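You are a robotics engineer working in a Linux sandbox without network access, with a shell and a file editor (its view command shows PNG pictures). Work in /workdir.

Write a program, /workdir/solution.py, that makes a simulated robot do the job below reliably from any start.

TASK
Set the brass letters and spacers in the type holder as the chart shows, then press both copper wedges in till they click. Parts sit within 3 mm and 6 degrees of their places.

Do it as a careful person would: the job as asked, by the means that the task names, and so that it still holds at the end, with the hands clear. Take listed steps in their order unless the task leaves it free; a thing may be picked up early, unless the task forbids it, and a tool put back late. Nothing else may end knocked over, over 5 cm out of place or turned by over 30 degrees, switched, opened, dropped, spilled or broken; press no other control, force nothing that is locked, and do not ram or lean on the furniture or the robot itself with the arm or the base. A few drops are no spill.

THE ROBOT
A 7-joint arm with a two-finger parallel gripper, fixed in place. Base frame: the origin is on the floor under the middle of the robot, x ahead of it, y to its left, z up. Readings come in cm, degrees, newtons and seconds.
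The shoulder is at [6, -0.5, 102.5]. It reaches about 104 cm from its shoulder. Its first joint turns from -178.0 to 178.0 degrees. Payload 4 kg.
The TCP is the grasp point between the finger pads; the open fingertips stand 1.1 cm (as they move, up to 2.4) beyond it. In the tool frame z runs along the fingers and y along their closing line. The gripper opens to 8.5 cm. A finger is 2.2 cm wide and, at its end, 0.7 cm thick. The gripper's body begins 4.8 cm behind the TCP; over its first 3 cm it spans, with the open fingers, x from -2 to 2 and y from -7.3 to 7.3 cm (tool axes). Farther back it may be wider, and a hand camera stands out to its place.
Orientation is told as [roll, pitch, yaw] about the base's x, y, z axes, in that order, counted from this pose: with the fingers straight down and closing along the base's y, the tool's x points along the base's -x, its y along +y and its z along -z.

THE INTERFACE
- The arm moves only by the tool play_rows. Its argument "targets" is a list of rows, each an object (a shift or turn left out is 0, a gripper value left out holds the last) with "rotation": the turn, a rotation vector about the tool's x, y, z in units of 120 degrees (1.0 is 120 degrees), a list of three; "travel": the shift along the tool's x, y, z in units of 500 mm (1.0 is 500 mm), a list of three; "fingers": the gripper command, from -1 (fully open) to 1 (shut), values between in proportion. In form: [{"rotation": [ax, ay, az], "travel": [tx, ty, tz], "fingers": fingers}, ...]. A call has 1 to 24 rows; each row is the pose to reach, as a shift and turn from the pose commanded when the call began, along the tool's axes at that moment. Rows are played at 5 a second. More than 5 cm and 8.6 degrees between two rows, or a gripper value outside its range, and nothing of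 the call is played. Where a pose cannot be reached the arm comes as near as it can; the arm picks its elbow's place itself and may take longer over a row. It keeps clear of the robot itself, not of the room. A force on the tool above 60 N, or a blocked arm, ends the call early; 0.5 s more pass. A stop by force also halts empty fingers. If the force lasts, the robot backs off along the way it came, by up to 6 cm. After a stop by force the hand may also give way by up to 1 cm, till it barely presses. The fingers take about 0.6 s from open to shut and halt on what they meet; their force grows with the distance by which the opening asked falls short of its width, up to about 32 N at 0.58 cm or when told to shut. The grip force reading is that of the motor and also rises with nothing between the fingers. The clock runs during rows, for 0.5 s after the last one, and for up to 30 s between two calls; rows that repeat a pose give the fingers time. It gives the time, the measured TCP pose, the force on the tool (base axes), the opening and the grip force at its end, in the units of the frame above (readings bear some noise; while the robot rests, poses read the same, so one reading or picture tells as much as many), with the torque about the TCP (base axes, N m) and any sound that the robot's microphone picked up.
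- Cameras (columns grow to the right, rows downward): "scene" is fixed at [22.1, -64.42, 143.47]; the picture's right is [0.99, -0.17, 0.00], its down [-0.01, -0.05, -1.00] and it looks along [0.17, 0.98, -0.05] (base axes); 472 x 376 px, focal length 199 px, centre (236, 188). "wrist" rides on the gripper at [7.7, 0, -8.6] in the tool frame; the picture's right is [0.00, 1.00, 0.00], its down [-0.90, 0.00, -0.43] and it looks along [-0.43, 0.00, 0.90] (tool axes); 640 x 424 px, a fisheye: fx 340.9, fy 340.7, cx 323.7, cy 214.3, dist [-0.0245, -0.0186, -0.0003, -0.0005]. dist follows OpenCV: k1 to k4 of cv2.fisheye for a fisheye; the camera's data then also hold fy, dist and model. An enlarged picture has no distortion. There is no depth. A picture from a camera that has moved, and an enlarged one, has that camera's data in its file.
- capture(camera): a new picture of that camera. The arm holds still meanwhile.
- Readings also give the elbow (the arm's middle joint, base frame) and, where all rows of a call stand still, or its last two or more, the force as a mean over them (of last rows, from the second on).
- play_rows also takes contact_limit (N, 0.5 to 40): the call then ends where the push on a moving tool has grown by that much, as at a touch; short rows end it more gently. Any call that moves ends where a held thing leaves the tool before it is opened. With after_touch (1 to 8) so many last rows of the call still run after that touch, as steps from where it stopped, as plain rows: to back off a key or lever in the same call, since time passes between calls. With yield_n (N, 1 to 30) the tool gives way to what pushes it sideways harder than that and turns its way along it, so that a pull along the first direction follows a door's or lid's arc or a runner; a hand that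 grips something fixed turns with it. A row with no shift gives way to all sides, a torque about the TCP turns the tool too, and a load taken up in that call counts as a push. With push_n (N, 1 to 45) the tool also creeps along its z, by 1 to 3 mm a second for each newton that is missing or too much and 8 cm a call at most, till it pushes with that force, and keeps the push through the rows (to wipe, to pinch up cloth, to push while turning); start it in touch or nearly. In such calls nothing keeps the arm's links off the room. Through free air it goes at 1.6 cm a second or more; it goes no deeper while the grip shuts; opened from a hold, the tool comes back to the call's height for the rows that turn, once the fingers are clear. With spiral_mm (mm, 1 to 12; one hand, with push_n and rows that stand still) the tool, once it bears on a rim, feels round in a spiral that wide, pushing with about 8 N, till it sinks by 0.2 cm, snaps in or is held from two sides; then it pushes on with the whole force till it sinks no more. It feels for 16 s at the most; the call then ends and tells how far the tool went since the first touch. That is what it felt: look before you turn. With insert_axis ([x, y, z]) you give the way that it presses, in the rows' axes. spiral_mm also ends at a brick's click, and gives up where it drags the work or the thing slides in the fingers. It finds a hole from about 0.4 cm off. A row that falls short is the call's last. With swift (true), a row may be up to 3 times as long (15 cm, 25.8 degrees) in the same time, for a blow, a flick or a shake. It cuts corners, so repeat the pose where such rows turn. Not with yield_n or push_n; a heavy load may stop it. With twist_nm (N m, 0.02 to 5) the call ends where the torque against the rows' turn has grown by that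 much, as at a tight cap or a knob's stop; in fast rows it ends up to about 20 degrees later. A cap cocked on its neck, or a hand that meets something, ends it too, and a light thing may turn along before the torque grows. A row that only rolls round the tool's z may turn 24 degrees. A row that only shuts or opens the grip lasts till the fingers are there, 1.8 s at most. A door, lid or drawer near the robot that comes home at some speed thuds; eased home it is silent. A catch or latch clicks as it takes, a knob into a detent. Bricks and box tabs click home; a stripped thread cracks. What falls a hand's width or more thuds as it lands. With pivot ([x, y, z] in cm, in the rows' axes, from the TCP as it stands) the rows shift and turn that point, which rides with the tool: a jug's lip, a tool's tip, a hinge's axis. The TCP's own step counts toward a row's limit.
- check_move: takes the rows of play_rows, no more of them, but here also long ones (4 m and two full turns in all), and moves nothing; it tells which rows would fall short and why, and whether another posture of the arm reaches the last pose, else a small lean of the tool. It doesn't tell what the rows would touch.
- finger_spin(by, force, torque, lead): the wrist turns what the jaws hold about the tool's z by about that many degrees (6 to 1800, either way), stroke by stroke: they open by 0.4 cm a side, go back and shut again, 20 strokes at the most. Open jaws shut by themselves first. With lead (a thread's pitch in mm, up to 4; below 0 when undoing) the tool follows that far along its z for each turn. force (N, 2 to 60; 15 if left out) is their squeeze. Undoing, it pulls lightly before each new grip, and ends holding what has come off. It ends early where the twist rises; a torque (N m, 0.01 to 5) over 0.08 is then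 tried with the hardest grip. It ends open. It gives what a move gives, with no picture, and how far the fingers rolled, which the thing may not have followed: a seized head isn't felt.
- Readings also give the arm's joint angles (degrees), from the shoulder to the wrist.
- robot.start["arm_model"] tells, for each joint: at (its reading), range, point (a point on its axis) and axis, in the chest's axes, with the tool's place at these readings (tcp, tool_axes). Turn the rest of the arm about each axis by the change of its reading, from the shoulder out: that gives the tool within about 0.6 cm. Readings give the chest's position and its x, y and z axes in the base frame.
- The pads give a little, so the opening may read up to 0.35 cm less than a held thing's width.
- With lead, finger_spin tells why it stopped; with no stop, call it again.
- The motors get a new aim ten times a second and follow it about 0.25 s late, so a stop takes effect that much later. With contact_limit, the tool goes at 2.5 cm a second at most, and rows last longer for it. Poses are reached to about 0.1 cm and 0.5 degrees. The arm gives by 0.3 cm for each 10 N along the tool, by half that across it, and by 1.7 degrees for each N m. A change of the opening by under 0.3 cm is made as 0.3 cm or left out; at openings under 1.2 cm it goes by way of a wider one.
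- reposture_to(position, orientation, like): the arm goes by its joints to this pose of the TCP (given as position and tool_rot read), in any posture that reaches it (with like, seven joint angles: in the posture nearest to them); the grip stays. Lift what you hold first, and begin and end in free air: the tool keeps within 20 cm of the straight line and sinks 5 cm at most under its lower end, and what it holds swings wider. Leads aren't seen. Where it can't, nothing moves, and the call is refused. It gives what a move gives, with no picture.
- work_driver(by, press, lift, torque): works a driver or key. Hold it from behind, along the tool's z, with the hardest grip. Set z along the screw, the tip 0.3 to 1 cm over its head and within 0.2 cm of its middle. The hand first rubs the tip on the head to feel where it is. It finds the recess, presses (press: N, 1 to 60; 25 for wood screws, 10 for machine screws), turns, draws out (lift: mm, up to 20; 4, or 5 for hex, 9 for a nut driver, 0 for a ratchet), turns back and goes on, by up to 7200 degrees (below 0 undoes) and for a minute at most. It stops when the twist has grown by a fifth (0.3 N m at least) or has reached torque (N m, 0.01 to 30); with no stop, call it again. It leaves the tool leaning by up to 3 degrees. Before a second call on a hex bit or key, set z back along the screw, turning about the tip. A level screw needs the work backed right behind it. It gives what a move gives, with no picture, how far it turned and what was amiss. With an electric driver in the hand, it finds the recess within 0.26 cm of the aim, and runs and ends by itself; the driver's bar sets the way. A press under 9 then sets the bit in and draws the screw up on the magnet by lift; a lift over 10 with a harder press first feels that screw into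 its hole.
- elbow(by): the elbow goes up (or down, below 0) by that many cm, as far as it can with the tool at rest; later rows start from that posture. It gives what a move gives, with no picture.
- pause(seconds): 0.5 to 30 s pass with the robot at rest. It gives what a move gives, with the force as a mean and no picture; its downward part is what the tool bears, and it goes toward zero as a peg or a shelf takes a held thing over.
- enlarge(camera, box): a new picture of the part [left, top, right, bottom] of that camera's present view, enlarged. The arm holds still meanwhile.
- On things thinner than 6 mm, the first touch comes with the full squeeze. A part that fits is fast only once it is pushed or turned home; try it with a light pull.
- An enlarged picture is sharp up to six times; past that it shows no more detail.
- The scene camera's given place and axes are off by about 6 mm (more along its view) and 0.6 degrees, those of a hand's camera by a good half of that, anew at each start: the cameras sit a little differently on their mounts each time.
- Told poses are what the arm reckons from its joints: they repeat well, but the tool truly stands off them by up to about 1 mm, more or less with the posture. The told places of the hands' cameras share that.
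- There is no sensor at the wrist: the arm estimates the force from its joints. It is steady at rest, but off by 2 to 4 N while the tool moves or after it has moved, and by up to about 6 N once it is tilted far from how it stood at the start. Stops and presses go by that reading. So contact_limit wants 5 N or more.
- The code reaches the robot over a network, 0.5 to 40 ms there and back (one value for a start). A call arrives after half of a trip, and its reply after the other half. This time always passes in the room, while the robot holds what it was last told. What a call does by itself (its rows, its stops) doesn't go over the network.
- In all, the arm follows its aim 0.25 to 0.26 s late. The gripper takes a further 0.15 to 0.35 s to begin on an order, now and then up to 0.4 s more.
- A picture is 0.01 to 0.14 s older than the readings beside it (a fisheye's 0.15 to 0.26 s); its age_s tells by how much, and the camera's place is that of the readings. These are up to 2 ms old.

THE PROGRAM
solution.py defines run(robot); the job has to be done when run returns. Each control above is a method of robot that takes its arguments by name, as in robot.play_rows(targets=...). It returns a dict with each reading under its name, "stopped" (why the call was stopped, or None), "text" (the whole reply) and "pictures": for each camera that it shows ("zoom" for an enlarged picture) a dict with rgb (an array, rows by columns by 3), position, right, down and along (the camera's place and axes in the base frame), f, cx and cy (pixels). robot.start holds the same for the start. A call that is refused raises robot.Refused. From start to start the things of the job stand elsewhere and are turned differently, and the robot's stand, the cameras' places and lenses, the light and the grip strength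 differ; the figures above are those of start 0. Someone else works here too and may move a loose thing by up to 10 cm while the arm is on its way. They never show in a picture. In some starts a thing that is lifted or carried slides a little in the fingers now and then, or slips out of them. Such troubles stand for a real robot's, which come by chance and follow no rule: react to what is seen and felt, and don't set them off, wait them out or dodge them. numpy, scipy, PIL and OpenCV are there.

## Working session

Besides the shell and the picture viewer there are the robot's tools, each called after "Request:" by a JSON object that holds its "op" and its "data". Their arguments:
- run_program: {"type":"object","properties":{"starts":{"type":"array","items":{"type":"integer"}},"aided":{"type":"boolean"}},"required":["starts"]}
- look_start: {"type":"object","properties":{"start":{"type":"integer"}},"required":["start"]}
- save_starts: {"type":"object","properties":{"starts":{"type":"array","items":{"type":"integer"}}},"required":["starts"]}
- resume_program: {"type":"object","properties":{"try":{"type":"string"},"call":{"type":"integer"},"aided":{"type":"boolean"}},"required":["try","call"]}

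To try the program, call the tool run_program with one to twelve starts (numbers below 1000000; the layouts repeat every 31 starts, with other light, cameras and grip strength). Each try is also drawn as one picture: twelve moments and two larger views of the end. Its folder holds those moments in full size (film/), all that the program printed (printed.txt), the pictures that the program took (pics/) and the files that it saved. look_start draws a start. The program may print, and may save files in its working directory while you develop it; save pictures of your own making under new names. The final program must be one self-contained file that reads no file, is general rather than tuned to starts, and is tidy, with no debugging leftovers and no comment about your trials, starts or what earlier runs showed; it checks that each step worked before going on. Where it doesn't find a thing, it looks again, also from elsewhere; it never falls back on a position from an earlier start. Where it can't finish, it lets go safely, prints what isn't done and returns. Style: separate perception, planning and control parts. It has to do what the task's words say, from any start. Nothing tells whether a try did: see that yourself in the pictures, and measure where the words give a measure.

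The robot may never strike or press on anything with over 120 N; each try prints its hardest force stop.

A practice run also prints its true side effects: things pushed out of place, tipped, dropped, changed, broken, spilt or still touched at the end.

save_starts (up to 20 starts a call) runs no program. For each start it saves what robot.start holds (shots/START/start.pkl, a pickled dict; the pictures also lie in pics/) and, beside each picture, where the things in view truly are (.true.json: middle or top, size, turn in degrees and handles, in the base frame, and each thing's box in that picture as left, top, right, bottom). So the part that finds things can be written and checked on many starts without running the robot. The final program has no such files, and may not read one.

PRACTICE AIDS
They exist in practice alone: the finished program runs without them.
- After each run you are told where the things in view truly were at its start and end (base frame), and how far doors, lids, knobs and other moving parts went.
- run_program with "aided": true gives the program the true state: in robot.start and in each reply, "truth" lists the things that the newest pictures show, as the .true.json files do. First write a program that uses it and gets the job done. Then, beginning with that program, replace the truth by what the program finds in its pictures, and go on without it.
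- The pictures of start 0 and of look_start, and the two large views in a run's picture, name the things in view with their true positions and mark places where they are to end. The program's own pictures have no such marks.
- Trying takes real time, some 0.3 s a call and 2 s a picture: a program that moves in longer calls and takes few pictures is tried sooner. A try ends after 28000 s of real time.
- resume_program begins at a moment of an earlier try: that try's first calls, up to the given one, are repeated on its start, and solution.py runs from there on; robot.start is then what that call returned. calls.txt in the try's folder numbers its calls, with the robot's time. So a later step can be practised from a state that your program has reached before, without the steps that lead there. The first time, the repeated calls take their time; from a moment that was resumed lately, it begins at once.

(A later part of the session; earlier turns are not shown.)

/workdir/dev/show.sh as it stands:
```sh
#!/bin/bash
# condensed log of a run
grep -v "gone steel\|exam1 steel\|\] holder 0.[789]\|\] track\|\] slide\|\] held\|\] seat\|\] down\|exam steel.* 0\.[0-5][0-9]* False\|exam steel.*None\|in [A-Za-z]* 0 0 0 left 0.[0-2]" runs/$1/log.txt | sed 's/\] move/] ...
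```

View /workdir/tmp/m.png

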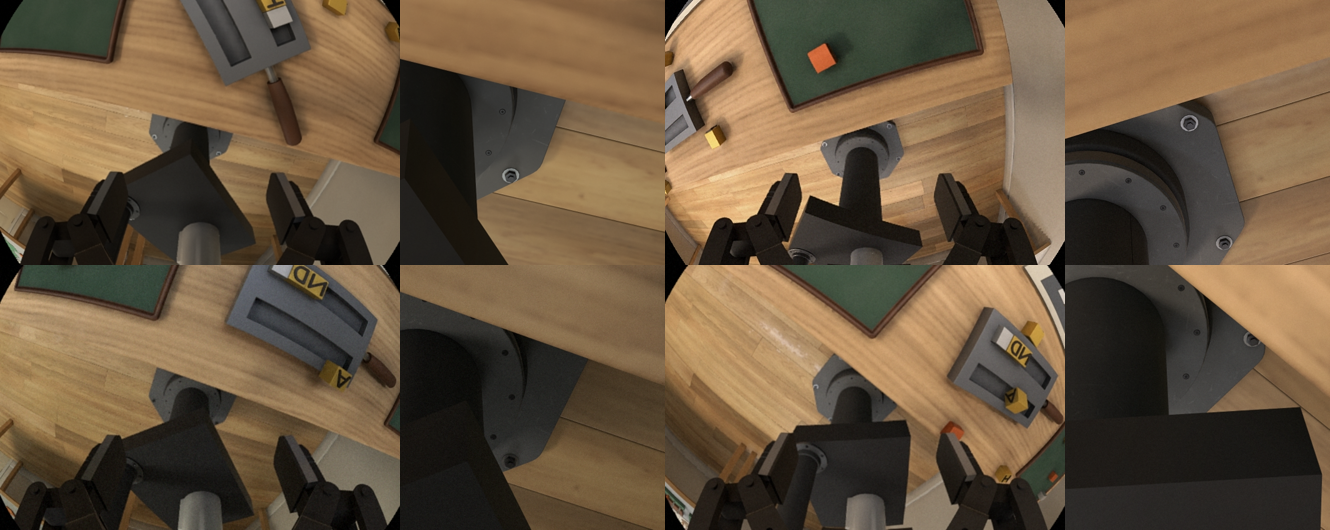

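```bash
cd /workdir && sed -n '/^\[3990/,/^\[4700/p' runs/019_start5/log.txt | grep -v "gone steel\|exam1 steel\|exam steel.*-2[789]\.\|exam steel.*None" | sed 's/  */ /g' | cut -c1-170 | head -50; for r in 3 4; do echo == $r;  dev/show.sh 019_start$r | sed -n '/INJECT/,$p' | grep "SETBACK\|INJECT\|no move\|True\|no path\|repost" | cut -c1-130 | head -40; done
```

```text
[3990 p1203] move spacer [59.77 30.16 89.98] open 3.4 [79. -0.] None
[3995 p1204] track spacer 0.92 1.0
[4013 p1204] INJECT spacer [-4.6 2.25 0. ]
[4016 p1204] SETBACK injected
[4021 p1206] holder 0.87 [-0.01 -0.05 0. ] 0.0
[4021 p1206] seat sp 0.90 -0.02 -0.02 | D 0.84 +0.05 -0.00 | N 0.92 +0.05 +0.06 | A 0.90 -0.00 +0.06 | H 0.36 +0.67 -0.08 | sp 0.52 +0.29 -0.40
[4032 p1210] exam steel 0.7 [-15.16 -12.43 1.4 ] ('spacer', [34.57, 56.24, 89.18]), (0.0), -141) 0.84 False
[4032 p1210] head 0.22
[4233 p1288] move spacer [69.22 26.4 89.98] open 2.5 [-165. 15.] ([59.61, 24.63, 89.98]), [-65., 15.]))
[4237 p1289] track spacer 0.91 1.0
[4254 p1289] down 0.74
[4261 p1291] exam steel 1.0 [ 24.74 -17.44 1.4 ] ('spacer', [59.55, 24.64, 89.98]), (1.0), 115) 0.92 False
[4262 p1291] head 0.32
[4454 p1364] move spacer [59.55 24.64 89.98] open 3.4 [-245. -0.] None
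[4458 p1365] track spacer 0.89 1.0
[4469 p1366] holder 0.84 [-0.03 0.03 0. ] -0.1
[4471 p1367] held spacer steady 0.63 slid 0.85 [-0.65 0. -1.06] 23.4
[4471 p1367] SETBACK a part has slid too far in the fingers
[4472 p1368] held spacer steady 0.82 slid 0.92 [-0.01 -0. -0. ] 0.0
[4478 p1368] down 1.89
[4483 p1369] holder 0.88 [0.04 0.02 0. ] 0.1
[4483 p1369] seat sp 0.88 -0.01 -0.01 | D 0.84 +0.05 -0.00 | N 0.93 +0.05 +0.06 | A 0.90 -0.00 +0.06 | H 0.36 +0.36 -0.06 | sp 0.49 +0.30 -0.39
[4488 p1371] exam steel 1.0 [-16.43 -18.27 1.4 ] ('spacer', [29.54, 53.12, 89.48]), (1.0), 157) 0.88 False
[4488 p1371] head 0.3
[4688 p1446] move spacer [29.54 53.12 89.48] open 3.4 [-203. -0.] None
[4692 p1447] track spacer 0.86 1.0
[4701 p1448] holder 0.83 [-0.03 -0.01 0. ] -0.1
[4702 p1449] held spacer steady 0.80 slid 0.90 [-0.04 -0. 0. ] 0.0
[4715 p1449] in spacer 0 0 0 left 0.13
[4718 p1449] slide 0.09
[4724 p1450] holder 0.87 [0.01 0. 0. ] 0.1
[4724 p1450] seat sp 0.88 -0.00 -0.02 | D 0.83 +0.05 +0.00 | N 0.93 +0.05 +0.06 | A 0.90 -0.00 +0.06 | H 0.39 +1.17 -0.02 | sp 0.94 +0.04 -0.02 | E 0.42 -0.79 -0.22
[4926 p1526] move E [31.64 71.35 89.58] open 3.4 [-108. 15.] ([28.91, 53.33, 89.58]), [-23., 15.]))
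[4930 p1527] track E 0.86 0.91
[4949 p1527] down 0.88
[4956 p1529] exam brass 1.0 [-16.98 -18.04 1.4 ] ('E', [28.98, 53.37, 89.58]), (1.0), 157) 0.87 False
[5138 p1600] move E [28.98 53.37 89.58] open 3.4 [-23. -0.] None
[5142 p1601] track E 0.88 0.9
[5160 p1602] holder 0.82 [-0.02 0. 0. ] -0.1
[5162 p1603] held E steady 0.71 slid 0.78 [ 0.06 0. -0. ] 0.0
[5173 p1603] in E 0 0 0 left 0.08
[5176 p1603] slide 0.22
[5183 p1604] holder 0.87 [ 0.03 -0. 0. ] 0.1
[5183 p1604] seat sp 0.89 -0.02 -0.02 | D 0.84 +0.05 +0.00 | N 0.92 +0.05 +0.06 | A 0.91 -0.00 +0.06 | H 0.38 +0.73 -0.02 | sp 0.92 -0.01 -0.04 | E 0.80 +0.00 +0.06 | D 0
[5376 p1678] move D [46.34 49.81 89.57] open 3.4 [-266. -0.] None
[5382 p1679] track D 0.89 0.87
[5393 p1679] > 4928.5 stopped in row 4: the held thing left the tool; the commanded pose is now the measured one
[5393 p1679] SETBACK a part slipped out of the fingers
[5400 p1681] holder 0.89 [0. 0.01 0. ] 0.0
[5400 p1681] seat sp 0.89 -0.01 -0.02 | D 0.84 +0.05 +0.00 | N 0.93 +0.05 +0.06 | A 0.90 -0.00 +0.06 | H 0.39 +0.43 -0.12 | sp 0.92 -0.00 -0.03 | E 0.79 +0.06 +0.06 | D 0
== 3
[492 p117] INJECT D [ 5.02 -2.48 0. ]
[494 p117] SETBACK injected
[545 p123] exam brass 0.79 [ -2.4 -16.3 1.4] ('M', [40.75, 45.28, 90.9 ]), (-0.5), 172) 0.75 True
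[736 p173] INJECT D [ 3.1 -1.66 0. ]
[739 p173] SETBACK injected
[855 p218] INJECT D [8.92 0.38 0. ]
[858 p218] SETBACK injected
[931 p228] INJECT D [ 3.73 -0.51 0. ]
[934 p228] SETBACK injected
[994 p234] exam brass 0.79 [ -0.24 -16.53 1.4 ] ('D', [41.64, 43.16, 91.12]), (-0.6), 134) 0.9 True
[1085 p251] INJECT D [4.13 1.14 0. ]
[1087 p251] SETBACK injected
[1138 p257] exam brass 0.72 [ -0.27 -12.09 1.4 ] ('D', [45. , 46.47, 90.98]), (-0.6), 134) 0.87 True
[1166 p258] INJECT D [-2.82 -1.21 0. ]
[1169 p258] SETBACK injected
[1228 p264] exam brass 0.79 [ -8.47 -16.15 1.4 ] ('D', [36.22, 49.19, 90.8 ]), (-0.0), 44) 0.82 True
[1254 p268] SETBACK a part is no longer where it was
[1308 p272] exam brass 0.79 [ -8.45 -16.12 1.4 ] ('D', [36.23, 49.2 , 90.78]), (-0.0), 44) 0.85 True
[2184 p521] SETBACK a part slipped out of the fingers
== 4
[355 p81] INJECT A [0.13 4.46 0. ]
[358 p81] SETBACK injected
[519 p133] INJECT A [ 2.96 -1.5 0. ]
[521 p133] SETBACK injected
[521 p133] reposture [ -1.2 14.1 -50.6 122.1 -22.3 29.8 65.5] [ 42.03 8.35 0. 123.28 -41.84 36.43 84.21]
[582 p139] exam brass 0.85 [ -2.59 -17.54 1.4 ] ('A', [25.06, 37.05, 90.84]), (-0.0), -119) 0.87 True
[1134 p317] reposture [ 27.3 33.7 -61.3 87.5 30.1 76.9 -30.5] [64.45 21.24 0. 88.87 0.21 70.01 -3.52]
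[1246 p359] INJECT A [ 2.48 -1.6 0. ]
[1248 p359] SETBACK injected
[1309 p365] exam brass 0.85 [ -2.97 -17.74 1.4 ] ('A', [24.73, 37.13, 90.84]), (-0.0), 61) 0.88 True
[1347 p370] exam steel 0.49 [ -7.63 -28.59 1.4 ] ('spacer', [15.48, 32.45, 90.37]), (0.0), 45) 0.37 True
[1924 p548] SETBACK a part is no longer where it was
[1976 p552] exam brass 0.85 [ -2.84 -17.61 1.4 ] ('A', [24.74, 37.15, 90.92]), (0.0), 61) 0.87 True
[2233 p637] INJECT A [17.62 -7.81 -2. ]
[2236 p637] SETBACK injected
[2282 p642] exam brass 0.8 [ 15.18 -17.8 1.4 ] ('A', [37.92, 24.06, 90.16]), (-0.2), 83) 0.89 True
[2595 p766] INJECT A [-7.38 -1.11 0. ]
[2597 p766] SETBACK injected
[2780 p836] INJECT A [18.51 -5.38 -2. ]
[2783 p836] SETBACK injected
[2796 p839] SETBACK again the arm was stopped on its way
[2796 p839] reposture [175.4 -48.6 92.6 94.7 51.2 93.1 15.4] [43.02 21.57 0. 93.07 8.01 69.75 56.53]
[2958 p886] INJECT A [3.07 0.83 0. ]
[2960 p886] SETBACK injected
[3520 p1071] reposture [ 30. 31.4 -54.9 87.3 25.9 75.1 -26.6] [64.27 21.54 0. 88.58 -0.12 70.17 -3.03]
[4464 p1417] SETBACK a part has slid too far in the fingers
[4465 p1417] reposture [ 25.3 27.7 -52.9 96.7 23.7 67.4 66.6] [61.39 18.77 0. 97.97 -0.11 63.16 89.56]
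[5207 p1678] SETBACK a part slipped out of the fingers
[5304 p1722] reposture [ 58.8 41.8 -70.4 83.4 39.4 82. -33. ] [96.34 24.52 0. 84.91 -0. 70.47 0.26]
[5707 p1852] reposture [ 31.4 30.8 -53. 87.3 25.3 74.8 -26.2] [64.65 21.62 0. 88.54 0.31 70.06 -3.65]
```

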